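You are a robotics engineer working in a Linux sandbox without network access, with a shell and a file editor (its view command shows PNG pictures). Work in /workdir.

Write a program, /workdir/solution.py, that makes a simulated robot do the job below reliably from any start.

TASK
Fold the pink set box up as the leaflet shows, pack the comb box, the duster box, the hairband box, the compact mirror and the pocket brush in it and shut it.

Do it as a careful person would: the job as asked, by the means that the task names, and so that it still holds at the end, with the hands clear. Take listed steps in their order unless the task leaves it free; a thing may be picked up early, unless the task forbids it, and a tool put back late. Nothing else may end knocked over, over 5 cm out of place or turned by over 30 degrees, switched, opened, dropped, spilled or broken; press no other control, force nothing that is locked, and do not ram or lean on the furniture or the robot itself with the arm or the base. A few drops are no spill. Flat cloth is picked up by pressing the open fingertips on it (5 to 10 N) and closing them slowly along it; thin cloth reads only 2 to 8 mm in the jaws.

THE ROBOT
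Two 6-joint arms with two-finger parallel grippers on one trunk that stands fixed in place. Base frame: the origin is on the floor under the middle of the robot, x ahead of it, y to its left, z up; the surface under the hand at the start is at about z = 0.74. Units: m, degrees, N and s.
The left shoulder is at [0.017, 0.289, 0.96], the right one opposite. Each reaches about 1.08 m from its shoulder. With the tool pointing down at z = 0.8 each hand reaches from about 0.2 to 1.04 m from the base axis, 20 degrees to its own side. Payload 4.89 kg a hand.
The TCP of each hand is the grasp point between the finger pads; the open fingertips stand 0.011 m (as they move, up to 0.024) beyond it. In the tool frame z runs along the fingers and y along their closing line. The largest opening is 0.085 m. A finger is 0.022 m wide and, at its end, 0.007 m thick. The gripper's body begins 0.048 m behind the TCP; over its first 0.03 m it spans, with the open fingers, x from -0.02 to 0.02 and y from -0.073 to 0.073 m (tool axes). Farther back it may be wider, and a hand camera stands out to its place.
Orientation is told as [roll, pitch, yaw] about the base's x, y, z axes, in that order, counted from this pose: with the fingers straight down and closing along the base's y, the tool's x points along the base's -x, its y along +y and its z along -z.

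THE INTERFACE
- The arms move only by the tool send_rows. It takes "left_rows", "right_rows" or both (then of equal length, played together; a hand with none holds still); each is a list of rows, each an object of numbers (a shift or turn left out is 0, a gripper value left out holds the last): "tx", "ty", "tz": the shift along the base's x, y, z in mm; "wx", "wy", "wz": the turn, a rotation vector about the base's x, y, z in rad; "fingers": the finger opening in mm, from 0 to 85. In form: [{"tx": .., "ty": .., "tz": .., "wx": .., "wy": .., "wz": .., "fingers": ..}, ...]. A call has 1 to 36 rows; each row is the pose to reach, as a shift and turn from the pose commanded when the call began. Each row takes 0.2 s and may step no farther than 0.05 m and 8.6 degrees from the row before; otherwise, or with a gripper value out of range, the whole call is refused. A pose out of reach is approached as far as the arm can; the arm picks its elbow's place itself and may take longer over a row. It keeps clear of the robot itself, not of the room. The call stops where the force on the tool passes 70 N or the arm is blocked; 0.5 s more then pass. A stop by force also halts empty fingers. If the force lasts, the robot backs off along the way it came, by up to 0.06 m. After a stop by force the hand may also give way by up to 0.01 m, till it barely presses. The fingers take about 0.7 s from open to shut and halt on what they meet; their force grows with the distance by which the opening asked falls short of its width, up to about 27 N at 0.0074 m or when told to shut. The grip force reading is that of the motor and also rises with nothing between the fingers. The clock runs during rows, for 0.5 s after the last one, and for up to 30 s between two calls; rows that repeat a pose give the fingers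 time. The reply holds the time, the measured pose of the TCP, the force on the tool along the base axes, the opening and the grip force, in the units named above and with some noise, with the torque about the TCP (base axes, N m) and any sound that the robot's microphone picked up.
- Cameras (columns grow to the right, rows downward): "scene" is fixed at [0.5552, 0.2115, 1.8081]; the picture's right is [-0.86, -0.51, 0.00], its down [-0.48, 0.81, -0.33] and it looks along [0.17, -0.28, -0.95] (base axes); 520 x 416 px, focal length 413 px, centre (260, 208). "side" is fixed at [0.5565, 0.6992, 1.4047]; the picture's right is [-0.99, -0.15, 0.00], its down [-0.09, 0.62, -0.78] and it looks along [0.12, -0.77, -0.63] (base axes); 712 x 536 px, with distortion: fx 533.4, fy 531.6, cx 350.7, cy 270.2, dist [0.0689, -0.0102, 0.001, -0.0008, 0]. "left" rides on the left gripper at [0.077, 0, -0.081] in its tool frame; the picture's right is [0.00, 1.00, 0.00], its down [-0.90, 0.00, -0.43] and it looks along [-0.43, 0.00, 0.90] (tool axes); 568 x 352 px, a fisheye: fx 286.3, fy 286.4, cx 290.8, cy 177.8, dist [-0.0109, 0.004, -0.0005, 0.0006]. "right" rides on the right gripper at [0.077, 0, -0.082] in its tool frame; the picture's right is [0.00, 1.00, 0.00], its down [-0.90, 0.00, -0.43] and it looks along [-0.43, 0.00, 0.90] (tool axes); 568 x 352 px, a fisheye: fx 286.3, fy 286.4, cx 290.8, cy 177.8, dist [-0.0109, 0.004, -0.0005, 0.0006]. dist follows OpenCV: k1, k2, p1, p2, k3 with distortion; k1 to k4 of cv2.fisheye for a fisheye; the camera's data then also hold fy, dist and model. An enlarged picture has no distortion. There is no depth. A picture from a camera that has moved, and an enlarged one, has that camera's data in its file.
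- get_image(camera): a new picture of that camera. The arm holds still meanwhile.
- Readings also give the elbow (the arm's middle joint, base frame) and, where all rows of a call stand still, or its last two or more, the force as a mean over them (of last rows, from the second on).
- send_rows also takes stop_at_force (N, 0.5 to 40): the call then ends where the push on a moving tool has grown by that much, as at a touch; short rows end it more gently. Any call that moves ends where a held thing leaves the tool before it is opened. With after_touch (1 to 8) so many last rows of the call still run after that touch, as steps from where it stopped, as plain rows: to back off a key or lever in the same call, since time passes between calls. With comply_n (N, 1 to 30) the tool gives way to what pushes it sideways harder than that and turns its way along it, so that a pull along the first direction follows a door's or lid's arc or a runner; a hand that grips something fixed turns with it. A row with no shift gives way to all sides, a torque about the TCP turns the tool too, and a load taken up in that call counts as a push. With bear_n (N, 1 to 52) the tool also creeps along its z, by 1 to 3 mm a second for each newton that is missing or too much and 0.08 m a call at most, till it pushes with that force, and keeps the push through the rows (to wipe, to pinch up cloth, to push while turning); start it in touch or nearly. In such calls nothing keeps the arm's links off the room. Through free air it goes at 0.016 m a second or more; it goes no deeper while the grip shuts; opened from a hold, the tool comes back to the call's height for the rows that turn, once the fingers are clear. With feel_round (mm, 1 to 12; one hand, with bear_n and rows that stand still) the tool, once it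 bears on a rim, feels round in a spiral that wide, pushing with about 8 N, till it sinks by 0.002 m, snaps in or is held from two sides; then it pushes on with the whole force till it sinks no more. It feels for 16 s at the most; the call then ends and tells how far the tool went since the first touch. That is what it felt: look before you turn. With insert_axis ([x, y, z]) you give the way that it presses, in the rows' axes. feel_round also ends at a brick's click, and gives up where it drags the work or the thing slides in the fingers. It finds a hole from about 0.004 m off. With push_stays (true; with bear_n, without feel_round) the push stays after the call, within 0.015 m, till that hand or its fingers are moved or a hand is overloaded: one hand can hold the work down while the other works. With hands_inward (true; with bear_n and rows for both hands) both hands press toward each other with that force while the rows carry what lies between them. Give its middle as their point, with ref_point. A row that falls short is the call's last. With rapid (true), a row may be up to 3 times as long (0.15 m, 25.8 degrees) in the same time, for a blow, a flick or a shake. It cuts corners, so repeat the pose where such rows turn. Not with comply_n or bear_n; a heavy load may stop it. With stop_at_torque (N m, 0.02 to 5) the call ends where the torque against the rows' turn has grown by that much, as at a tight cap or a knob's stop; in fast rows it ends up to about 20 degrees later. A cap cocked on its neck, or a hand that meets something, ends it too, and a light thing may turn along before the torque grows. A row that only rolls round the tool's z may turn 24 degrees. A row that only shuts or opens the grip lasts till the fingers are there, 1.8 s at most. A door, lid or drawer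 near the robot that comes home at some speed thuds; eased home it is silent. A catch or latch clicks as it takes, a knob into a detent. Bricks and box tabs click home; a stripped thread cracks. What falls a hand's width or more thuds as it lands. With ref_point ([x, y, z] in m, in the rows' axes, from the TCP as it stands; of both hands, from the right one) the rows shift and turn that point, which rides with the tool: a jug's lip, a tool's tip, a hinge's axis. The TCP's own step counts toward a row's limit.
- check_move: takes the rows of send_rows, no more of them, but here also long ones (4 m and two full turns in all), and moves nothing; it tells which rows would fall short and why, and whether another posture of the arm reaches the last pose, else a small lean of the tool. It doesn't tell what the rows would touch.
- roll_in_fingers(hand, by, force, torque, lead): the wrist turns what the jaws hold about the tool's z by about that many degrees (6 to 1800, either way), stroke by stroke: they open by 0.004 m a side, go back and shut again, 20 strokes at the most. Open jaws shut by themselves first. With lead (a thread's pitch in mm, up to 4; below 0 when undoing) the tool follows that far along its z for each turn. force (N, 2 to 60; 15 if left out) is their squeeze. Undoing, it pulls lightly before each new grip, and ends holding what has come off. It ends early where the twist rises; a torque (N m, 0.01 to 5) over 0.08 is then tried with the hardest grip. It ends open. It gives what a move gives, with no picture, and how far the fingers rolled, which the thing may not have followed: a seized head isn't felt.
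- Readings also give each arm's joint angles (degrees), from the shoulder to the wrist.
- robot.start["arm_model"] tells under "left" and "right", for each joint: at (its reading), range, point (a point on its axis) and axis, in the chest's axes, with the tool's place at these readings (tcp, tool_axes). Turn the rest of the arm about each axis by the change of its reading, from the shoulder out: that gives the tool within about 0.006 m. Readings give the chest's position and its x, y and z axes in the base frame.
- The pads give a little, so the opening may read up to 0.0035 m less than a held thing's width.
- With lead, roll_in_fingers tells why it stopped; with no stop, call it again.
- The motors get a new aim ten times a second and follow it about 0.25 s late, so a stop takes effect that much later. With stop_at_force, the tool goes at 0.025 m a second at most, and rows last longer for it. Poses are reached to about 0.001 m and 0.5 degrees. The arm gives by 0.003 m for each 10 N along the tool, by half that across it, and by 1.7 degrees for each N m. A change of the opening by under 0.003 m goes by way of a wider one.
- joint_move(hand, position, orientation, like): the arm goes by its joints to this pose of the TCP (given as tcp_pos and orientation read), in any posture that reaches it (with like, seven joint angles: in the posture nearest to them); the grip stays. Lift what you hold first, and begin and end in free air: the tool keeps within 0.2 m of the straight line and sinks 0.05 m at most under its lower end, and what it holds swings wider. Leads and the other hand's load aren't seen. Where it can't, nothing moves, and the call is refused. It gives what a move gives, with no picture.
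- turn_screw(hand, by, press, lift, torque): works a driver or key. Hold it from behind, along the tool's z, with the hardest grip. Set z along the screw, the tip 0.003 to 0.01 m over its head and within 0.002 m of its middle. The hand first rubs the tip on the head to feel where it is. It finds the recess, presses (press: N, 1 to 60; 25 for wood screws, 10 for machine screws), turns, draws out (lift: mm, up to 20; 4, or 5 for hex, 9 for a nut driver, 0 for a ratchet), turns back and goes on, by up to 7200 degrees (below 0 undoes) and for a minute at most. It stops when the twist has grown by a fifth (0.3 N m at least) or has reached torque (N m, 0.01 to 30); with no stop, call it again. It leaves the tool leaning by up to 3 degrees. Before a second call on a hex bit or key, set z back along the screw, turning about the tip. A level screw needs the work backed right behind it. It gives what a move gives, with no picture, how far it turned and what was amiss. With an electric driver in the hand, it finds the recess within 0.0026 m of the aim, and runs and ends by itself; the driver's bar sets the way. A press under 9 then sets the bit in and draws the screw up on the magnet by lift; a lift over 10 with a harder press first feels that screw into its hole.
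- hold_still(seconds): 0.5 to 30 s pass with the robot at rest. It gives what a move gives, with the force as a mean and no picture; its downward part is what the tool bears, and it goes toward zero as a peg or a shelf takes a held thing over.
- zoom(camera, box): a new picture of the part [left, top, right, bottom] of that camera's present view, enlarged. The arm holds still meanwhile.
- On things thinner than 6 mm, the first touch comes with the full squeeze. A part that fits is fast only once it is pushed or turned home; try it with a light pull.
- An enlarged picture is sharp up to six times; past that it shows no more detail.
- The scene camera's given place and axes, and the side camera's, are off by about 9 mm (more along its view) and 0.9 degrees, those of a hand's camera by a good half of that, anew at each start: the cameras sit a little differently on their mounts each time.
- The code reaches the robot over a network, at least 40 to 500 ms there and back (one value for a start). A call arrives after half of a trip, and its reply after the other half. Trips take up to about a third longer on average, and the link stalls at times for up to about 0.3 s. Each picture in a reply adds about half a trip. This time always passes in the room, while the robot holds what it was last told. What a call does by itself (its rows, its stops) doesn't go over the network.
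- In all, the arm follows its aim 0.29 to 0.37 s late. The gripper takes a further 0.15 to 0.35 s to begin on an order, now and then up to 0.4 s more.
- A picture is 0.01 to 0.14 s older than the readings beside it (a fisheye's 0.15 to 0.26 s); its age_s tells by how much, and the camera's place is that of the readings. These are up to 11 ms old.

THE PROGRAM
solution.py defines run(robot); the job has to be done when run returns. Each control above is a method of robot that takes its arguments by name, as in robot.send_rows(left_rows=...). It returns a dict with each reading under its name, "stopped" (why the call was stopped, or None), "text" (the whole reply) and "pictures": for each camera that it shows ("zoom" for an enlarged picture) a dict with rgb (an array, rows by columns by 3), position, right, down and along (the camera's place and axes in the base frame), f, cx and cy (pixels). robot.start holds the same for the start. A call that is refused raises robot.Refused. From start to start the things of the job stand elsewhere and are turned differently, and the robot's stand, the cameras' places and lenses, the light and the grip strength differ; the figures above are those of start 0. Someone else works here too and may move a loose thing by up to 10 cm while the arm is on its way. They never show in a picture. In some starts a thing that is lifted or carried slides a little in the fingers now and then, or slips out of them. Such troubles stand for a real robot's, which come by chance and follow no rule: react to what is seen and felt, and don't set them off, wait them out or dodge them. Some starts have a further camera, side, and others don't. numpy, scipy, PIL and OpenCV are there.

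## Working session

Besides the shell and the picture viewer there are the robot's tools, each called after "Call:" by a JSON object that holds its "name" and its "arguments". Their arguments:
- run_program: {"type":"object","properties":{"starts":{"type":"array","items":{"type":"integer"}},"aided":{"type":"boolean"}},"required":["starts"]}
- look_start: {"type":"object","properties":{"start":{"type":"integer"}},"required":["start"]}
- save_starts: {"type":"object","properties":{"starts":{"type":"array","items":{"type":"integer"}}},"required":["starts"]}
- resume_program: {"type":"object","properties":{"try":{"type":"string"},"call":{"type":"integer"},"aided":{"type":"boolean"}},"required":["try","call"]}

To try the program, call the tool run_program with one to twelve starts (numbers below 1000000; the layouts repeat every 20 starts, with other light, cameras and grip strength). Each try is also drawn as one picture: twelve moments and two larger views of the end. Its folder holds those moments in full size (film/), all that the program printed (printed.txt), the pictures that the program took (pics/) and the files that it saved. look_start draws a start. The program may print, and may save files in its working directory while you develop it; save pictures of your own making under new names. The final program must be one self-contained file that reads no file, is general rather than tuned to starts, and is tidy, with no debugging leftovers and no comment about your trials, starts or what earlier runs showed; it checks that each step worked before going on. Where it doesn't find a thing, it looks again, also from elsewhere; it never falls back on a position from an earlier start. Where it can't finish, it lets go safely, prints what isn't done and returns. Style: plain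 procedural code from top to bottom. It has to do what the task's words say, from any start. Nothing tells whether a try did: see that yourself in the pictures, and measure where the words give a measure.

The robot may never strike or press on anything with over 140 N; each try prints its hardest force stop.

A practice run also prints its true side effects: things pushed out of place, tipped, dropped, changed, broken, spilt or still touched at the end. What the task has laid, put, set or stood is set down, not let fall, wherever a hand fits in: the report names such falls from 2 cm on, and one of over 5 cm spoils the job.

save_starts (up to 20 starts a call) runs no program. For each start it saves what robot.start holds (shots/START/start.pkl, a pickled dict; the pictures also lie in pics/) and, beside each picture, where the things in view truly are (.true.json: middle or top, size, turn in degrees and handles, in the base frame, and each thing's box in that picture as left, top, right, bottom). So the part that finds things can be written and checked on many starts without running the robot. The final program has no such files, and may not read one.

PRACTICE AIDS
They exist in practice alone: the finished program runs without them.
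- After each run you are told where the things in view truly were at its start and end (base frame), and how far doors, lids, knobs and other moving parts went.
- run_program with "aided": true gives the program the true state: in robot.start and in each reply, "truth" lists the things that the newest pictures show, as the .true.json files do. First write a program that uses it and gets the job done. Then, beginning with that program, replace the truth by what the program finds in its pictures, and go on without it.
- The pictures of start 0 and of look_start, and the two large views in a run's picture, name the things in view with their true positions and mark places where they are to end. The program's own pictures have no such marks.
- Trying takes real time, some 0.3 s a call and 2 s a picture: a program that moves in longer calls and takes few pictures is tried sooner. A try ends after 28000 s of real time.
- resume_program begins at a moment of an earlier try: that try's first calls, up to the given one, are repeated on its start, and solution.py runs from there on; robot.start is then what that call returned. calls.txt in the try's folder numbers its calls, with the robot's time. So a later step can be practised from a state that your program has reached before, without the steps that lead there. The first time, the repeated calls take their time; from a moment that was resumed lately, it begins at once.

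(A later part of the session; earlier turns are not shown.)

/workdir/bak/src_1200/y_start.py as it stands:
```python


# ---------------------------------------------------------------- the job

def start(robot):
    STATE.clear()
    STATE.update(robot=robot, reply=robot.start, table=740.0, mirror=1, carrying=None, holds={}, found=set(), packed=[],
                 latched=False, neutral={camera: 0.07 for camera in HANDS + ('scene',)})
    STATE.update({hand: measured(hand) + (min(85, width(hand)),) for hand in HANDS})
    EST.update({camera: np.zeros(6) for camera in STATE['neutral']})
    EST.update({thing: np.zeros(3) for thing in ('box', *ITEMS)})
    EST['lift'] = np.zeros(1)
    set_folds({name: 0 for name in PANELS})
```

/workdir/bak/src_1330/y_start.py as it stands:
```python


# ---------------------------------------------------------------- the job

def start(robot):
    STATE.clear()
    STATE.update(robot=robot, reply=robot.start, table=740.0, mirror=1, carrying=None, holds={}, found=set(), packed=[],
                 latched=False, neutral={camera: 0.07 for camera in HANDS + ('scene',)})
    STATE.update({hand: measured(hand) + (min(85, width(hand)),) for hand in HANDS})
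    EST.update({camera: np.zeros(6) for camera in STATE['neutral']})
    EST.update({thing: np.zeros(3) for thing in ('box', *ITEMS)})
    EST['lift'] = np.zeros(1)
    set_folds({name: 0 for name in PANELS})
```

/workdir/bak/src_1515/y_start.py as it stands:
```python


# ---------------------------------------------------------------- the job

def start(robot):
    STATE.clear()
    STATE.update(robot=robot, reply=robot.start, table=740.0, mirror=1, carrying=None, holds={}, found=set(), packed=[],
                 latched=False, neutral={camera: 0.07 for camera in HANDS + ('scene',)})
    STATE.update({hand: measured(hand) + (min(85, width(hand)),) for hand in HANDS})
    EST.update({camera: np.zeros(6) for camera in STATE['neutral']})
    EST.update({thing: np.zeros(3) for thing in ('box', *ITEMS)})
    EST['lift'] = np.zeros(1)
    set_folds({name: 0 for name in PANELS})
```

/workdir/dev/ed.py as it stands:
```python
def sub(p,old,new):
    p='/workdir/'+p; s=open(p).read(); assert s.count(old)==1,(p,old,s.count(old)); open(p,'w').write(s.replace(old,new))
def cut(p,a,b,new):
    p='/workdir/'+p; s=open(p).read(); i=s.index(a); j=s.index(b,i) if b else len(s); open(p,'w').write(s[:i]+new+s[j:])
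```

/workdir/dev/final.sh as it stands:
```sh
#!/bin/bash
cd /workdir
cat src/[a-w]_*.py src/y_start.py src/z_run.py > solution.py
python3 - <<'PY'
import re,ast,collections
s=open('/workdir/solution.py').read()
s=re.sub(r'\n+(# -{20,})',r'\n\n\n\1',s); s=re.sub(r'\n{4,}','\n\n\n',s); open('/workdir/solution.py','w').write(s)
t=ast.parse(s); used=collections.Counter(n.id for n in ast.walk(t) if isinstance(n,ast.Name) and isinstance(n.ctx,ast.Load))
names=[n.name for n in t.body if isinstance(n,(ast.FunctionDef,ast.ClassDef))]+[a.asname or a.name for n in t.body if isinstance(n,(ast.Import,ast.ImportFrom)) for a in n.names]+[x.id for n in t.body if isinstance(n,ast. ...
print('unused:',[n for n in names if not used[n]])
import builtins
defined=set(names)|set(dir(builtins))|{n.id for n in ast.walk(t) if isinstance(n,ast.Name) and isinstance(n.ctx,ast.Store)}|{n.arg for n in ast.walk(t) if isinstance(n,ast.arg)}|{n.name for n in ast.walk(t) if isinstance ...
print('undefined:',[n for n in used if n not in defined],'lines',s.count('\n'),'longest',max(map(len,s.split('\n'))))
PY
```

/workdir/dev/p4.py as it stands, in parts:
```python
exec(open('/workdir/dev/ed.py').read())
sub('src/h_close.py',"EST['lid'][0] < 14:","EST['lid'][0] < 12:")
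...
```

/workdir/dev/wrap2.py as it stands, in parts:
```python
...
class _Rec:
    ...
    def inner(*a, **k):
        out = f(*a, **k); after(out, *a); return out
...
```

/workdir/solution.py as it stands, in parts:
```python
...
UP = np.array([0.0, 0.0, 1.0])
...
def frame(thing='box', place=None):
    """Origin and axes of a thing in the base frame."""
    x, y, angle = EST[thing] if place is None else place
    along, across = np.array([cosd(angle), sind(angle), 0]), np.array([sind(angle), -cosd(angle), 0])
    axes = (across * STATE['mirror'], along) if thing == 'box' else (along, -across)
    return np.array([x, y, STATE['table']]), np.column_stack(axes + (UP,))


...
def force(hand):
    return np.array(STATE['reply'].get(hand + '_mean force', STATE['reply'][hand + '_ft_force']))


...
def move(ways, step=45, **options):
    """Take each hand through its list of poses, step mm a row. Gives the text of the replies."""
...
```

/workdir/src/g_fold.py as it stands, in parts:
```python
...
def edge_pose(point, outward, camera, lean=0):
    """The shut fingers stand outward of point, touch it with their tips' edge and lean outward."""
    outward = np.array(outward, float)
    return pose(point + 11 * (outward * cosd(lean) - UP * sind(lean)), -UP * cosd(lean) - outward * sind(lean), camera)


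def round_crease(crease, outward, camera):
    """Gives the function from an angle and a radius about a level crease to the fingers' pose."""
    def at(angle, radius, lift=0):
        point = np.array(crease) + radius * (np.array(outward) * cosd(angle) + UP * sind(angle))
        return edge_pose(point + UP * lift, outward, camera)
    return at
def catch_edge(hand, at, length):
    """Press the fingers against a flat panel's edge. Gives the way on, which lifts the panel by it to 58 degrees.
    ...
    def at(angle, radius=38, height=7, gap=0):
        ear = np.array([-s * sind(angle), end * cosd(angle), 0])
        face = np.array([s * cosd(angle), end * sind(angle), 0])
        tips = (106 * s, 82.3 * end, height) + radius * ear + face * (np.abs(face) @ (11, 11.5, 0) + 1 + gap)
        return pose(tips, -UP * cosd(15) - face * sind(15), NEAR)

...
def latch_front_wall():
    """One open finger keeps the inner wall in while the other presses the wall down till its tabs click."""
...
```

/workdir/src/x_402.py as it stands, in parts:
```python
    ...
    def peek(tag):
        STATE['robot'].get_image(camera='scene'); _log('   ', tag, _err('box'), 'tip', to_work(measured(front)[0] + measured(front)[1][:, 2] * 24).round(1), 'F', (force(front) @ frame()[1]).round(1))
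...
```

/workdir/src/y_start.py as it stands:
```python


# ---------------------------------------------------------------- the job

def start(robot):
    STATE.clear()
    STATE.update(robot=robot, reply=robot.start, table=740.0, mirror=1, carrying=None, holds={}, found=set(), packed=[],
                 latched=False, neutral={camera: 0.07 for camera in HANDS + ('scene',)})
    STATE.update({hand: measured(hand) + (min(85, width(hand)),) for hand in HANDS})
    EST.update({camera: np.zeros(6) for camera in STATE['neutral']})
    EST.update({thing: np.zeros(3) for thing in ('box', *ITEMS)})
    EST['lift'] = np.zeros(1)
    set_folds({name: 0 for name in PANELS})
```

View /workdir/dev/a.png

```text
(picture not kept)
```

```bash
cd /workdir; cmp solution.py bak/solution_v1.py && echo v1 in place; sed -n '/^def roll_front_wall/,/^def latch/p' src/g_fold.py
```

```text
v1 in place
def roll_front_wall():
    """Raise the front wall against the ears, roll it over them and push it down inside."""
    front = STATE['front']
    hold(STATE['back'], 70, -90)
    inner = round_crease((0, -139, 0), FRONT, FRONT)
    wall = round_crease((0, -84.6, 0), FRONT, FRONT)
    way = catch_edge(front, inner, 53) + [inner(68, 47.5, -1), inner(68, 47.5, -8)]
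    move({front: way + list(map(wall, np.linspace(35, 112, 8), (72, 66, 63, 62, 62, 63, 65, 67)))})
    move({front: [wall(122, 68)] * 2})
    for part in (((-69, 51, 0), (-68, 45, 0)), ((-67, 39, 0), (-66, 34, 0)), ((-67, 27, 3), (-71, 22, 6)),
                 ((-75, 20, 10),) * 2, ((-78, 20, 10),) * 2):
        move({front: [edge_pose((0, y, z), BACK, FRONT, lean) for y, z, lean in part]})
    if (force(front) @ frame()[1])[1] < 2.5:
        raise Failed('the inner wall is not behind the fingers')


def latch_front_wall():
```

```bash
cd /workdir; python3 - <<'E'
exec(open('dev/ed.py').read())
g='src/g_fold.py'
sub(g,'def at(angle, radius, lift=0):','def at(angle, radius, lift=0, lean=0):')
sub(g,'return edge_pose(point + UP * lift, outward, camera)','return edge_pose(point + UP * lift, outward, camera, lean)')
sub(g,'''    """Raise the front wall against the ears, roll it over them and push it down inside."""''','''    """Raise the front wall against the ears, roll it over them and push it down inside.

    The fingers lean in under the inner wall and bear close to its crease, so that the front wall yields first.
    """''')
cut(g,"    way = catch_edge(front, inner, 53)","    for part in (((-69","""    way = catch_edge(front, inner, 53) + [inner(68, 47.5, -1), inner(68, 47.5, -8), inner(66, 33, 0, 14), inner(63, 23, 0, 28)]
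    move({front: way + [wall(angle, 68, 0, np.interp(angle, (30, 65), (28, 0))) for angle in range(22, 123, 10)]})
    move({front: [wall(122, 68)] * 2})
""")
s=open('src/x_402.py').read()
a=s.index("    way = catch_edge"); b=s.index("    for part in")
s=s[:a]+"""    way = catch_edge(front, inner, 53) + [inner(68, 47.5, -1), inner(68, 47.5, -8), inner(66, 33, 0, 14), inner(63, 23, 0, 28)]
    P = [wall(angle, 68, 0, np.interp(angle, (30, 65), (28, 0))) for angle in range(22, 123, 10)]
    move({front: way + P[:7]}); peek('82')
    move({front: P[7:]})
    move({front: [wall(122, 68)] * 2}); peek('122')
"""+s[b:].replace("    latch_front_wall()","    if force(front) @ frame()[1][:, 1] > 2.5: latch_front_wall()")
open('src/x_402.py','w').write(s)
E
(cat src/[a-w]_*.py src/y_start.py src/x_402.py; echo "RESUME = None"; cat dev/wrap2.py) > solution.py; python3 -m py_compile solution.py
```

```text
(no output)
```

Call:
{"name": "resume_program", "arguments": {"try": "052_start402", "call": 83, "aided": true}}

```text
start 402: the program ran to its end; ended at 256 s after 23 calls; force stops 0; side effects: travel box is still touched; travel box back is still touched; picture: runs/055_start402/film.png
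truly, at the start (base frame, m): pink set box middle [0.545, -0.058, 0.741], turned 171.0 degrees; comb box middle [0.464, -0.305, 0.75], turned 27.0 degrees; pink set box inside top [0.544, -0.059, 0.742], turned 171.0 degrees; duster box middle [0.616, -0.368, 0.755], turned 150.0 degrees; hairband box middle [0.711, -0.495, 0.751], turned 52.0 degrees; compact mirror middle [0.488, 0.253, 0.748], turned 101.0 degrees; pocket brush middle [0.747, 0.332, 0.752], turned 139.0 degrees; pink set box inner wall middle [0.571, 0.107, 0.741], turned to 0.0 degrees (shut 90.0, open 0.0); pink set box wall top middle [0.566, 0.08, 0.741], turned to 0.0 degrees (shut 90.0, open 0.0); pink set box front wall middle [0.562, 0.052, 0.741], turned to -0.0 degrees (shut 90.0, open 0.0); pink set box right front ear middle [0.432, 0.073, 0.741], turned to -0.0 degrees (shut 90.0, open 0.0); pink set box left front ear middle [0.692, 0.032, 0.741], turned to 0.0 degrees (shut 90.0, open 0.0); pink set box right side middle [0.414, -0.037, 0.741], turned to -0.0 degrees (shut 90.0, open 0.0); pink set box left lid wing middle [0.632, -0.296, 0.741], turned to -0.0 degrees (shut 90.0, open 0.0); pink set box left side middle [0.675, -0.078, 0.741], turned to 0.0 degrees (shut 90.0, open 0.0); pink set box lid flap middle [0.494, -0.374, 0.741], turned to 0.0 degrees (shut 90.0, open 0.0)
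truly, at the end (base frame, m): pink set box middle [0.552, -0.056, 0.741], turned 173.0 degrees; comb box middle [0.475, -0.486, 0.748], turned 27.0 degrees; pink set box inside top [0.552, -0.057, 0.742], turned 173.0 degrees; duster box middle [0.736, -0.369, 0.753], turned 151.0 degrees; hairband box middle [0.711, -0.495, 0.751], turned 52.0 degrees; compact mirror middle [0.488, 0.253, 0.748], turned 101.0 degrees; pocket brush middle [0.747, 0.332, 0.752], turned 139.0 degrees; pink set box back wall middle [0.539, -0.166, 0.741], turned to 0.4 degrees (shut 90.0, open 0.0); pink set box wall top middle [0.563, 0.026, 0.793], turned to 85.3 degrees (shut 90.0, open 0.0); pink set box inner wall middle [0.562, 0.023, 0.768], turned to 93.9 degrees (shut 90.0, open 0.0); pink set box front wall middle [0.563, 0.028, 0.767], turned to 89.5 degrees (shut 90.0, open 0.0); pink set box right front ear middle [0.486, 0.035, 0.767], turned to 89.6 degrees (shut 90.0, open 0.0); pink set box left front ear middle [0.639, 0.016, 0.767], turned to 89.6 degrees (shut 90.0, open 0.0); pink set box left back ear middle [0.649, -0.178, 0.767], turned to -11.8 degrees (shut 90.0, open 0.0); pink set box right back ear middle [0.428, -0.151, 0.767], turned to -10.9 degrees (shut 90.0, open 0.0); pink set box right side middle [0.447, -0.043, 0.767], turned to 89.1 degrees (shut 90.0, open 0.0)
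truly, parts that move: pink set box inner wall turns from 90 (shut) to 0 (open) degrees: 0 at the start, 0 to 136.1 on the way, 93.9 at the end; pink set box wall top turns from 90 (shut) to 0 (open) degrees: 0 at the start, 0 to 88.1 on the way, 85.3 at the end; pink set box front wall turns from 90 (shut) to 0 (open) degrees: -0 at the start, -0 to 90.6 on the way, 89.5 at the end; pink set box right front ear turns from 90 (shut) to 0 (open) degrees: -0 at the start, -0 to 90.6 on the way, 89.6 at the end; pink set box left front ear turns from 90 (shut) to 0 (open) degrees: 0 at the start, 0 to 90.9 on the way, 89.6 at the end; pink set box right side turns from 90 (shut) to 0 (open) degrees: -0 at the start, -0 to 90 on the way, 89.1 at the end; pink set box left lid wing turns from 90 (shut) to 0 (open) degrees: -0 at the start, -0 to -0 on the way, 0 at the end; pink set box left side turns from 90 (shut) to 0 (open) degrees: 0 at the start, 0 to 88.7 on the way, 88.6 at the end
```

```bash
cd /workdir; cp bak/solution_v1.py solution.py; cat runs/055*/log.txt
```

```text
[1] catch_edge t=217.2 F(-2,-0,5) B(-1,2,21) 
[2] catch_edge t=219.5 F(-5,-10,9) B(-1,2,21) 
[3] run t=224.3 B(-1,2,22) iw=35 wt=5 fw=74 Nfe=89 Ffe=91
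[4] peek pic scene 
    82 err=(0.7,1.3,0.08) tip [  -0.5 -107.9   66.6] F [-0.2 -1.6  1. ]
[5] run t=226.6 F(-0,-1,3) B(-2,1,23) iw=70 wt=17 fw=90 Nfe=91
[6] run t=228.0 B(-1,3,22) 
[7] peek pic scene 
    122 err=(0.4,1.3,-0.10) tip [ -1.6 -61.9  59.2] F [ 0.9 -0.9  2.4]
[8] run t=229.9 F(0,2,4) B(-2,2,23) iw=102 wt=23
[9] run t=231.2 B(-1,2,22) iw=127 wt=19 fw=89
[10] run t=232.6 F(1,5,4) B(-0,2,21) iw=136 wt=26 fw=90
[11] run t=234.0 F(0,5,4) B(-1,3,22) iw=133 wt=36
[12] run t=235.4 F(-2,6,2) B(-1,2,22) iw=131 wt=43
[13] peek pic scene 
    in err=(0.0,1.4,0.08) tip [ -0.4 -67.5  19.3] F [-2.1  6.   1.6]
[14] latch_front_wall t=238.8 F(1,3,0) B(-1,1,22) wt=36
[15] latch_front_wall t=242.1 F(-1,7,3) B(-1,1,22) wt=50 iw=129
[16] press t=243.4 F(-1,8,3) B(-1,1,22) wt=52 iw=127
[17] <genexpr> t=245.6 F(-2,9,14) w=74.5 B(-0,0,21) wt=55 iw=125
[18] <genexpr> t=247.2 F(-4,6,20) w=73.9 B(0,-0,21) wt=85 iw=95
[19] <genexpr> t=248.8 F(-3,9,26) w=74.9 B(0,-1,21) wt=87 iw=94
[20] <genexpr> t=251.3 F(-1,5,33) w=74.9 B(1,-1,21) heard: click, click 
[21] latch_front_wall t=252.6 stopped in row 3 (left hand): the held thing left the tool; the commanded pose is now the  wt=85
[22] latch_front_wall t=255.7 B(-0,-0,4) 
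[23] peek pic scene 
    latched err=(0.2,2.4,0.08) tip [ -1.  -39.4  44.9] F [-0.5 -0.2  0.6]
END real 87
```

```bash
cd /workdir; dev/final.sh; cp solution.py bak/solution_v2b.py; cp -r src bak/src_1627
```

```text
unused: ['run']
undefined: [] lines 1442 longest 127
```

Call:
{"name": "run_program", "arguments": {"starts": [502,503,510,513,517,500,501,504,505,509,512,515]}}

```text
start 502: the program ran to its end; ended at 635 s after 273 calls; force stops 0; side effects: none; picture: runs/056_start502/film.png
truly, at the start (base frame, m): pink set box middle [0.545, -0.058, 0.741], turned 171.0 degrees; comb box middle [0.464, -0.305, 0.75], turned 27.0 degrees; pink set box inside top [0.544, -0.059, 0.742], turned 171.0 degrees; duster box middle [0.616, -0.368, 0.755], turned 150.0 degrees; hairband box middle [0.711, -0.495, 0.751], turned 52.0 degrees; compact mirror middle [0.488, 0.253, 0.748], turned 101.0 degrees; pocket brush middle [0.747, 0.332, 0.752], turned 139.0 degrees; pink set box lid flap middle [0.494, -0.374, 0.741], turned to 0.0 degrees (shut 90.0, open 0.0); pink set box left lid wing middle [0.632, -0.296, 0.741], turned to -0.0 degrees (shut 90.0, open 0.0); pink set box inner wall middle [0.571, 0.107, 0.741], turned to 0.0 degrees (shut 90.0, open 0.0); pink set box wall top middle [0.566, 0.08, 0.741], turned to 0.0 degrees (shut 90.0, open 0.0); pink set box front wall middle [0.562, 0.052, 0.741], turned to -0.0 degrees (shut 90.0, open 0.0); pink set box lid middle [0.511, -0.273, 0.741], turned to -0.0 degrees (shut 90.0, open 0.0); pink set box right front ear middle [0.432, 0.073, 0.741], turned to -0.0 degrees (shut 90.0, open 0.0); pink set box left front ear middle [0.692, 0.032, 0.741], turned to 0.0 degrees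 (shut 90.0, open 0.0); pink set box left back ear middle [0.657, -0.187, 0.741], turned to 0.0 degrees (shut 90.0, open 0.0)
truly, at the end (base frame, m): pink set box middle [0.553, -0.06, 0.741], turned 171.0 degrees; comb box middle [0.512, -0.11, 0.75], turned -10.0 degrees; pink set box inside top [0.553, -0.061, 0.742], turned 171.0 degrees; duster box middle [0.517, -0.004, 0.755], turned 168.0 degrees; hairband box middle [0.604, -0.028, 0.753], turned 80.0 degrees; compact mirror middle [0.597, -0.09, 0.75], turned 24.0 degrees; pocket brush middle [0.512, -0.055, 0.754], turned 170.0 degrees
truly, parts that move: pink set box lid flap turns from 90 (shut) to 0 (open) degrees: 0 at the start, -0.7 to 102.6 on the way, 85.4 at the end; pink set box left lid wing turns from 90 (shut) to 0 (open) degrees: -0 at the start, -0 to 163.7 on the way, 95.6 at the end; pink set box inner wall turns from 90 (shut) to 0 (open) degrees: 0 at the start, 0 to 139 on the way, 95.5 at the end; pink set box wall top turns from 90 (shut) to 0 (open) degrees: 0 at the start, 0 to 88.2 on the way, 83.8 at the end; pink set box front wall turns from 90 (shut) to 0 (open) degrees: -0 at the start, -0 to 90.6 on the way, 89.5 at the end; pink set box lid turns from 90 (shut) to 0 (open) degrees: -0 at the start, -2.1 to 94.3 on the way, 94.3 at the end; pink set box right front ear turns from 90 (shut) to 0 (open) degrees: -0 at the start, -30 to 153 on the way, 89.6 at the end; pink set box left front ear turns from 90 (shut) to 0 (open) degrees: 0 at the start, -27.7 to 157.2 on the way, 89.6 at the end
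The box is folded, packed and shut.

start 503: the program ran to its end; ended at 558 s after 250 calls; force stops 0; side effects: none; picture: runs/056_start503/film.png
truly, at the start (base frame, m): pink set box middle [0.669, -0.048, 0.741], turned -8.0 degrees; comb box middle [0.845, -0.324, 0.748], turned 35.0 degrees; pink set box inside top [0.669, -0.047, 0.742], turned -8.0 degrees; duster box middle [0.56, -0.439, 0.753], turned 77.0 degrees; hairband box middle [0.687, -0.352, 0.751], turned 45.0 degrees; compact mirror middle [0.568, 0.442, 0.748], turned 123.0 degrees; pocket brush middle [0.76, 0.465, 0.752], turned -30.0 degrees; pink set box left lid wing middle [0.577, 0.188, 0.741], turned to 0.0 degrees (shut 90.0, open 0.0); pink set box lid flap middle [0.712, 0.27, 0.741], turned to 0.0 degrees (shut 90.0, open 0.0); pink set box lid middle [0.698, 0.167, 0.741], turned to 0.0 degrees (shut 90.0, open 0.0); pink set box inner wall middle [0.646, -0.214, 0.741], turned to -0.0 degrees (shut 90.0, open 0.0); pink set box left back ear middle [0.553, 0.079, 0.741], turned to 0.0 degrees (shut 90.0, open 0.0); pink set box wall top middle [0.65, -0.186, 0.741], turned to -0.0 degrees (shut 90.0, open 0.0); pink set box back wall middle [0.684, 0.061, 0.741], turned to -0.0 degrees (shut 90.0, open 0.0); pink set box front wall middle [0.654, -0.158, 0.741], turned to -0.0 degrees (shut 90.0, open 0.0); pink set box right front ear middle [0.784, -0.176, 0.741], turned to -0.0 degrees (shut 90.0, open 0.0)
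truly, at the end (base frame, m): pink set box middle [0.66, -0.051, 0.741], turned 0.0 degrees; comb box middle [0.632, 0.006, 0.75], turned 0.0 degrees; pink set box inside top [0.66, -0.05, 0.742], turned 0.0 degrees; duster box middle [0.618, -0.098, 0.755], turned -1.0 degrees; hairband box middle [0.705, -0.094, 0.753], turned 90.0 degrees; compact mirror middle [0.71, -0.025, 0.75], turned 32.0 degrees; pocket brush middle [0.626, -0.047, 0.754], turned 3.0 degrees
truly, parts that move: pink set box left lid wing turns from 90 (shut) to 0 (open) degrees: 0 at the start, 0 to 163.4 on the way, 95.3 at the end; pink set box lid flap turns from 90 (shut) to 0 (open) degrees: 0 at the start, -1.4 to 106.8 on the way, 85.6 at the end; pink set box lid turns from 90 (shut) to 0 (open) degrees: 0 at the start, -2.1 to 94.3 on the way, 94.3 at the end; pink set box inner wall turns from 90 (shut) to 0 (open) degrees: -0 at the start, -0 to 137.7 on the way, 93.9 at the end; pink set box left back ear turns from 90 (shut) to 0 (open) degrees: 0 at the start, -27.7 to 159.9 on the way, 89.5 at the end; pink set box wall top turns from 90 (shut) to 0 (open) degrees: -0 at the start, -0 to 88.3 on the way, 85.3 at the end; pink set box back wall turns from 90 (shut) to 0 (open) degrees: -0 at the start, -3.7 to 90.5 on the way, 87.8 at the end; pink set box front wall turns from 90 (shut) to 0 (open) degrees: -0 at the start, -0 to 90.6 on the way, 89.5 at the end
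The box is folded, packed and shut.

start 510: the program ran to its end; ended at 395 s after 143 calls; force stops 3, the hardest at 76 N; side effects: none; picture: runs/056_start510/film.png
truly, at the start (base frame, m): pink set box middle [0.69, -0.173, 0.741], turned 14.0 degrees; comb box middle [0.869, -0.52, 0.748], turned -96.0 degrees; pink set box inside top [0.69, -0.172, 0.742], turned 14.0 degrees; duster box middle [0.778, -0.426, 0.753], turned 93.0 degrees; hairband box middle [0.605, -0.471, 0.751], turned 132.0 degrees; compact mirror middle [0.685, 0.298, 0.748], turned -19.0 degrees; pocket brush middle [0.872, 0.374, 0.752], turned -125.0 degrees; pink set box lid flap middle [0.611, 0.138, 0.741], turned to 0.0 degrees (shut 90.0, open 0.0); pink set box left lid wing middle [0.516, 0.011, 0.741], turned to 0.0 degrees (shut 90.0, open 0.0); pink set box lid middle [0.636, 0.038, 0.741], turned to 0.0 degrees (shut 90.0, open 0.0); pink set box right lid wing middle [0.755, 0.072, 0.741], turned to 0.0 degrees (shut 90.0, open 0.0); pink set box back wall middle [0.663, -0.066, 0.741], turned to -0.0 degrees (shut 90.0, open 0.0); pink set box left back ear middle [0.535, -0.099, 0.741], turned to 0.0 degrees (shut 90.0, open 0.0); pink set box left front ear middle [0.59, -0.313, 0.741], turned to -0.0 degrees (shut 90.0, open 0.0); pink set box inner wall middle [0.731, -0.335, 0.741], turned to -0.0 degrees (shut 90.0, open 0.0); pink set box wall top middle [0.724, -0.308, 0.741], turned to -0.0 degrees (shut 90.0, open 0.0)
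truly, at the end (base frame, m): pink set box middle [0.668, -0.171, 0.741], turned 13.0 degrees; comb box middle [0.869, -0.52, 0.748], turned -96.0 degrees; pink set box inside top [0.668, -0.17, 0.742], turned 13.0 degrees; duster box middle [0.759, -0.466, 0.753], turned 93.0 degrees; hairband box middle [0.605, -0.471, 0.751], turned 132.0 degrees; compact mirror middle [0.685, 0.298, 0.748], turned -19.0 degrees; pocket brush middle [0.872, 0.374, 0.752], turned -125.0 degrees
truly, parts that move: pink set box lid flap turns from 90 (shut) to 0 (open) degrees: 0 at the start, 0 to 0 on the way, 0 at the end; pink set box left lid wing turns from 90 (shut) to 0 (open) degrees: 0 at the start, 0 to 0 on the way, 0 at the end; pink set box lid turns from 90 (shut) to 0 (open) degrees: 0 at the start, -0.3 to 0 on the way, 0 at the end; pink set box right lid wing turns from 90 (shut) to 0 (open) degrees: 0 at the start, 0 to 0 on the way, 0 at the end; pink set box back wall turns from 90 (shut) to 0 (open) degrees: -0 at the start, -0.6 to 0.3 on the way, 0 at the end; pink set box left back ear turns from 90 (shut) to 0 (open) degrees: 0 at the start, -27.3 to 0.1 on the way, -11.5 at the end; pink set box left front ear turns from 90 (shut) to 0 (open) degrees: -0 at the start, -27.4 to 158.9 on the way, 91.1 at the end; pink set box inner wall turns from 90 (shut) to 0 (open) degrees: -0 at the start, -0 to 126.2 on the way, 69.2 at the end
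Trying to fold and latch the front wall: the inner wall is not behind the fingers
Trying to fold and latch the front wall: stopped in row 2 (right hand): the force on the tool passed its limit at 74 N (the readings are from after the stop); the commanded pose is now the measured one
Trying to fold and latch the front wall: stopped in row 2 (right hand): the force on the tool passed its limit at 76 N (the readings are from after the stop); the commanded pose is now the measured one
Trying to fold and latch the front wall: stopped in row 2 (right hand): the force on the tool passed its limit at 76 N (the readings are from after the stop); the commanded pose is now the measured one
Not done: fold and latch the front wall, fold the near back ear, fold the far back ear, raise the back wall, fold the far wing, fold the near wing, fold the flap, pack the comb box, pack the duster box, pack the hairband box, pack the compact mirror, pack the pocket brush, lift the lid, shut the lid

start 513: the program ran to its end; ended at 621 s after 275 calls; force stops 0; side effects: none; picture: runs/056_start513/film.png
truly, at the start (base frame, m): pink set box middle [0.645, 0.051, 0.741], turned 155.0 degrees; comb box middle [0.604, -0.418, 0.748], turned -58.0 degrees; pink set box inside top [0.645, 0.05, 0.742], turned 155.0 degrees; duster box middle [0.776, -0.229, 0.753], turned 15.0 degrees; hairband box middle [0.781, -0.34, 0.751], turned -4.0 degrees; compact mirror middle [0.55, 0.295, 0.748], turned -37.0 degrees; pocket brush middle [0.932, 0.34, 0.752], turned -95.0 degrees; pink set box right front ear middle [0.574, 0.208, 0.741], turned to -0.0 degrees (shut 90.0, open 0.0); pink set box right side middle [0.526, 0.107, 0.741], turned to 0.0 degrees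 (shut 90.0, open 0.0); pink set box front wall middle [0.693, 0.151, 0.741], turned to -0.0 degrees (shut 90.0, open 0.0); pink set box wall top middle [0.705, 0.176, 0.741], turned to -0.0 degrees (shut 90.0, open 0.0); pink set box inner wall middle [0.717, 0.202, 0.741], turned to -0.0 degrees (shut 90.0, open 0.0); pink set box lid flap middle [0.508, -0.239, 0.741], turned to 0.0 degrees (shut 90.0, open 0.0); pink set box right back ear middle [0.479, 0.008, 0.741], turned to 0.0 degrees (shut 90.0, open 0.0); pink set box left lid wing middle [0.662, -0.202, 0.741], turned to 0.0 degrees (shut 90.0, open 0.0); pink set box back wall middle [0.598, -0.049, 0.741], turned to -0.0 degrees (shut 90.0, open 0.0)
truly, at the end (base frame, m): pink set box middle [0.643, 0.062, 0.741], turned 166.0 degrees; comb box middle [0.599, 0.011, 0.75], turned -15.0 degrees; pink set box inside top [0.642, 0.061, 0.742], turned 166.0 degrees; duster box middle [0.613, 0.119, 0.755], turned -12.0 degrees; hairband box middle [0.697, 0.092, 0.753], turned 76.0 degrees; compact mirror middle [0.682, 0.028, 0.75], turned -125.0 degrees; pocket brush middle [0.606, 0.066, 0.754], turned -15.0 degrees
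truly, parts that move: pink set box right front ear turns from 90 (shut) to 0 (open) degrees: -0 at the start, -26.4 to 157.9 on the way, 89.6 at the end; pink set box right side turns from 90 (shut) to 0 (open) degrees: 0 at the start, 0 to 148.5 on the way, 90.4 at the end; pink set box front wall turns from 90 (shut) to 0 (open) degrees: -0 at the start, -0 to 90.6 on the way, 89.5 at the end; pink set box wall top turns from 90 (shut) to 0 (open) degrees: -0 at the start, -0 to 88.3 on the way, 85 at the end; pink set box inner wall turns from 90 (shut) to 0 (open) degrees: -0 at the start, -0 to 138.6 on the way, 94.3 at the end; pink set box lid flap turns from 90 (shut) to 0 (open) degrees: 0 at the start, -4.7 to 106.7 on the way, 85.5 at the end; pink set box right back ear turns from 90 (shut) to 0 (open) degrees: 0 at the start, -26.4 to 159.6 on the way, 90.3 at the end; pink set box left lid wing turns from 90 (shut) to 0 (open) degrees: 0 at the start, 0 to 159 on the way, 92.7 at the end
The box is folded, packed and shut.

start 517: the program ran to its end; ended at 757 s after 306 calls; force stops 0; side effects: none; picture: runs/056_start517/film.png
truly, at the start (base frame, m): pink set box middle [0.723, -0.2, 0.741], turned 14.0 degrees; comb box middle [0.958, -0.404, 0.748], turned -40.0 degrees; pink set box inside top [0.722, -0.199, 0.742], turned 14.0 degrees; duster box middle [0.66, -0.535, 0.753], turned 176.0 degrees; hairband box middle [0.564, -0.482, 0.751], turned 113.0 degrees; compact mirror middle [0.62, 0.216, 0.748], turned 164.0 degrees; pocket brush middle [0.734, 0.234, 0.752], turned 166.0 degrees; pink set box left front ear middle [0.621, -0.34, 0.741], turned to -0.0 degrees (shut 90.0, open 0.0); pink set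 box left side middle [0.594, -0.232, 0.741], turned to 0.0 degrees (shut 90.0, open 0.0); pink set box left lid wing middle [0.55, -0.015, 0.741], turned to 0.0 degrees (shut 90.0, open 0.0); pink set box inner wall middle [0.762, -0.363, 0.741], turned to -0.0 degrees (shut 90.0, open 0.0); pink set box wall top middle [0.756, -0.336, 0.741], turned to -0.0 degrees (shut 90.0, open 0.0); pink set box lid flap middle [0.646, 0.111, 0.741], turned to 0.0 degrees (shut 90.0, open 0.0); pink set box front wall middle [0.749, -0.308, 0.741], turned to -0.0 degrees (shut 90.0, open 0.0); pink set box lid middle [0.671, 0.011, 0.741], turned to 0.0 degrees (shut 90.0, open 0.0); pink set box left back ear middle [0.568, -0.125, 0.741], turned to 0.0 degrees (shut 90.0, open 0.0)
truly, at the end (base frame, m): pink set box middle [0.671, -0.151, 0.741], turned 13.0 degrees; comb box middle [0.628, -0.103, 0.75], turned 13.0 degrees; pink set box inside top [0.671, -0.15, 0.742], turned 13.0 degrees; duster box middle [0.641, -0.208, 0.755], turned -164.0 degrees; hairband box middle [0.726, -0.183, 0.753], turned -78.0 degrees; compact mirror middle [0.714, -0.117, 0.75], turned 100.0 degrees; pocket brush middle [0.631, -0.158, 0.754], turned -168.0 degrees
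truly, parts that move: pink set box left front ear turns from 90 (shut) to 0 (open) degrees: -0 at the start, -35.7 to 155.6 on the way, 89.6 at the end; pink set box left side turns from 90 (shut) to 0 (open) degrees: 0 at the start, 0 to 151.8 on the way, 90.3 at the end; pink set box left lid wing turns from 90 (shut) to 0 (open) degrees: 0 at the start, 0 to 159 on the way, 93.1 at the end; pink set box inner wall turns from 90 (shut) to 0 (open) degrees: -0 at the start, -0 to 138 on the way, 93.5 at the end; pink set box wall top turns from 90 (shut) to 0 (open) degrees: -0 at the start, -0 to 88.3 on the way, 85.7 at the end; pink set box lid flap turns from 90 (shut) to 0 (open) degrees: 0 at the start, -1 to 103.1 on the way, 85.6 at the end; pink set box front wall turns from 90 (shut) to 0 (open) degrees: -0 at the start, -0 to 90.6 on the way, 89.5 at the end; pink set box lid turns from 90 (shut) to 0 (open) degrees: 0 at the start, -2.2 to 94.2 on the way, 94.2 at the end
Trying to fold the first side wall: the near wall stands at only 9 degrees
The box is folded, packed and shut.

start 500: the program ran to its end; ended at 658 s after 263 calls; force stops 0; side effects: none; picture: runs/056_start500/film.png
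truly, at the start (base frame, m): pink set box middle [0.71, -0.004, 0.741], turned 152.0 degrees; comb box middle [0.833, -0.538, 0.748], turned 132.0 degrees; pink set box inside top [0.709, -0.006, 0.742], turned 152.0 degrees; duster box middle [0.82, -0.245, 0.753], turned 156.0 degrees; hairband box middle [0.901, -0.348, 0.751], turned -68.0 degrees; compact mirror middle [0.793, 0.283, 0.748], turned 17.0 degrees; pocket brush middle [0.649, 0.297, 0.752], turned -66.0 degrees; pink set box right front ear middle [0.646, 0.156, 0.741], turned to -0.0 degrees (shut 90.0, open 0.0); pink set box right side middle [0.593, 0.058, 0.741], turned to 0.0 degrees (shut 90.0, open 0.0); pink set box inner wall middle [0.789, 0.143, 0.741], turned to -0.0 degrees (shut 90.0, open 0.0); pink set box wall top middle [0.775, 0.118, 0.741], turned to -0.0 degrees (shut 90.0, open 0.0); pink set box front wall middle [0.762, 0.093, 0.741], turned to -0.0 degrees (shut 90.0, open 0.0); pink set box right lid wing middle [0.497, -0.142, 0.741], turned to 0.0 degrees (shut 90.0, open 0.0); pink set box lid flap middle [0.559, -0.288, 0.741], turned to 0.0 degrees (shut 90.0, open 0.0); pink set box lid middle [0.608, -0.197, 0.741], turned to 0.0 degrees (shut 90.0, open 0.0); pink set box right back ear middle [0.542, -0.04, 0.741], turned to 0.0 degrees (shut 90.0, open 0.0)
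truly, at the end (base frame, m): pink set box middle [0.692, -0.002, 0.741], turned -179.0 degrees; comb box middle [0.661, -0.057, 0.75], turned -179.0 degrees; pink set box inside top [0.692, -0.003, 0.742], turned -179.0 degrees; duster box middle [0.649, 0.046, 0.755], turned -177.0 degrees; hairband box middle [0.737, 0.04, 0.753], turned 91.0 degrees; compact mirror middle [0.741, -0.026, 0.75], turned -60.0 degrees; pocket brush middle [0.657, -0.004, 0.754], turned 1.0 degrees
truly, parts that move: pink set box right front ear turns from 90 (shut) to 0 (open) degrees: -0 at the start, -27.4 to 156 on the way, 89.6 at the end; pink set box right side turns from 90 (shut) to 0 (open) degrees: 0 at the start, 0 to 148.8 on the way, 90.2 at the end; pink set box inner wall turns from 90 (shut) to 0 (open) degrees: -0 at the start, -0 to 135.2 on the way, 93.7 at the end; pink set box wall top turns from 90 (shut) to 0 (open) degrees: -0 at the start, -0 to 88.1 on the way, 85.5 at the end; pink set box front wall turns from 90 (shut) to 0 (open) degrees: -0 at the start, -0 to 90.6 on the way, 89.5 at the end; pink set box right lid wing turns from 90 (shut) to 0 (open) degrees: 0 at the start, 0 to 162.4 on the way, 95.1 at the end; pink set box lid flap turns from 90 (shut) to 0 (open) degrees: 0 at the start, -0.8 to 104.1 on the way, 85.6 at the end; pink set box lid turns from 90 (shut) to 0 (open) degrees: 0 at the start, -2.1 to 94.3 on the way, 94.3 at the end
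The box is folded, packed and shut.

start 501: the program ran to its end; ended at 394 s after 174 calls; force stops 3, the hardest at 79 N; side effects: none; picture: runs/056_start501/film.png
truly, at the start (base frame, m): pink set box middle [0.612, -0.014, 0.741], turned 177.0 degrees; comb box middle [0.514, -0.47, 0.748], turned -163.0 degrees; pink set box inside top [0.612, -0.016, 0.742], turned 177.0 degrees; duster box middle [0.833, -0.181, 0.753], turned 12.0 degrees; hairband box middle [0.549, -0.372, 0.752], turned 141.0 degrees; compact mirror middle [0.539, 0.407, 0.748], turned 50.0 degrees; pocket brush middle [0.712, 0.349, 0.752], turned -75.0 degrees; pink set box inner wall middle [0.621, 0.152, 0.741], turned to -0.0 degrees (shut 90.0, open 0.0); pink set box wall top middle [0.62, 0.125, 0.741], turned to -0.0 degrees (shut 90.0, open 0.0); pink set box front wall middle [0.618, 0.096, 0.741], turned to -0.0 degrees (shut 90.0, open 0.0); pink set box left front ear middle [0.75, 0.09, 0.741], turned to -0.0 degrees (shut 90.0, open 0.0); leaflet middle [0.88, 0.094, 0.873], turned -93.0 degrees; pink set box lid flap middle [0.594, -0.335, 0.741], turned to -0.0 degrees (shut 90.0, open 0.0); pink set box right front ear middle [0.486, 0.104, 0.741], turned to -0.0 degrees (shut 90.0, open 0.0); pink set box left lid wing middle [0.722, -0.242, 0.741], turned to 0.0 degrees (shut 90.0, open 0.0); pink set box lid middle [0.599, -0.232, 0.741], turned to -0.0 degrees (shut 90.0, open 0.0)
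truly, at the end (base frame, m): pink set box middle [0.562, -0.005, 0.741], turned 177.0 degrees; comb box middle [0.514, -0.47, 0.748], turned -163.0 degrees; pink set box inside top [0.562, -0.006, 0.742], turned 177.0 degrees; duster box middle [0.833, -0.181, 0.753], turned 12.0 degrees; hairband box middle [0.629, -0.444, 0.751], turned 140.0 degrees; compact mirror middle [0.539, 0.407, 0.748], turned 50.0 degrees; pocket brush middle [0.712, 0.349, 0.752], turned -75.0 degrees
truly, parts that move: pink set box inner wall turns from 90 (shut) to 0 (open) degrees: -0 at the start, -0 to 139.4 on the way, 77.2 at the end; pink set box wall top turns from 90 (shut) to 0 (open) degrees: -0 at the start, -0 to 87.7 on the way, 39.8 at the end; pink set box front wall turns from 90 (shut) to 0 (open) degrees: -0 at the start, -0 to 90.6 on the way, 51.5 at the end; pink set box left front ear turns from 90 (shut) to 0 (open) degrees: -0 at the start, -27.7 to 157.4 on the way, 90.6 at the end; pink set box lid flap turns from 90 (shut) to 0 (open) degrees: -0 at the start, -0.1 to -0 on the way, -0.1 at the end; pink set box right front ear turns from 90 (shut) to 0 (open) degrees: -0 at the start, -27.7 to 155.5 on the way, 89.8 at the end; pink set box left lid wing turns from 90 (shut) to 0 (open) degrees: 0 at the start, 0 to 0 on the way, 0 at the end; pink set box lid turns from 90 (shut) to 0 (open) degrees: -0 at the start, -0.2 to -0 on the way, -0 at the end
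Trying to fold and latch the front wall: the tabs did not click
Trying to fold and latch the front wall: stopped in row 2 (left hand): the force on the tool passed its limit at 76 N (the readings are from after the stop); the commanded pose is now the measured one
Trying to fold and latch the front wall: stopped in row 2 (left hand): the force on the tool passed its limit at 79 N (the readings are from after the stop); the commanded pose is now the measured one
Trying to fold and latch the front wall: stopped in row 2 (left hand): the force on the tool passed its limit at 76 N (the readings are from after the stop); the commanded pose is now the measured one
Not done: fold and latch the front wall, fold the near back ear, fold the far back ear, raise the back wall, fold the far wing, fold the near wing, fold the flap, pack the comb box, pack the duster box, pack the hairband box, pack the compact mirror, pack the pocket brush, lift the lid, shut the lid

start 504: the program ran to its end; ended at 441 s after 196 calls; force stops 0; side effects: none; picture: runs/056_start504/film.png
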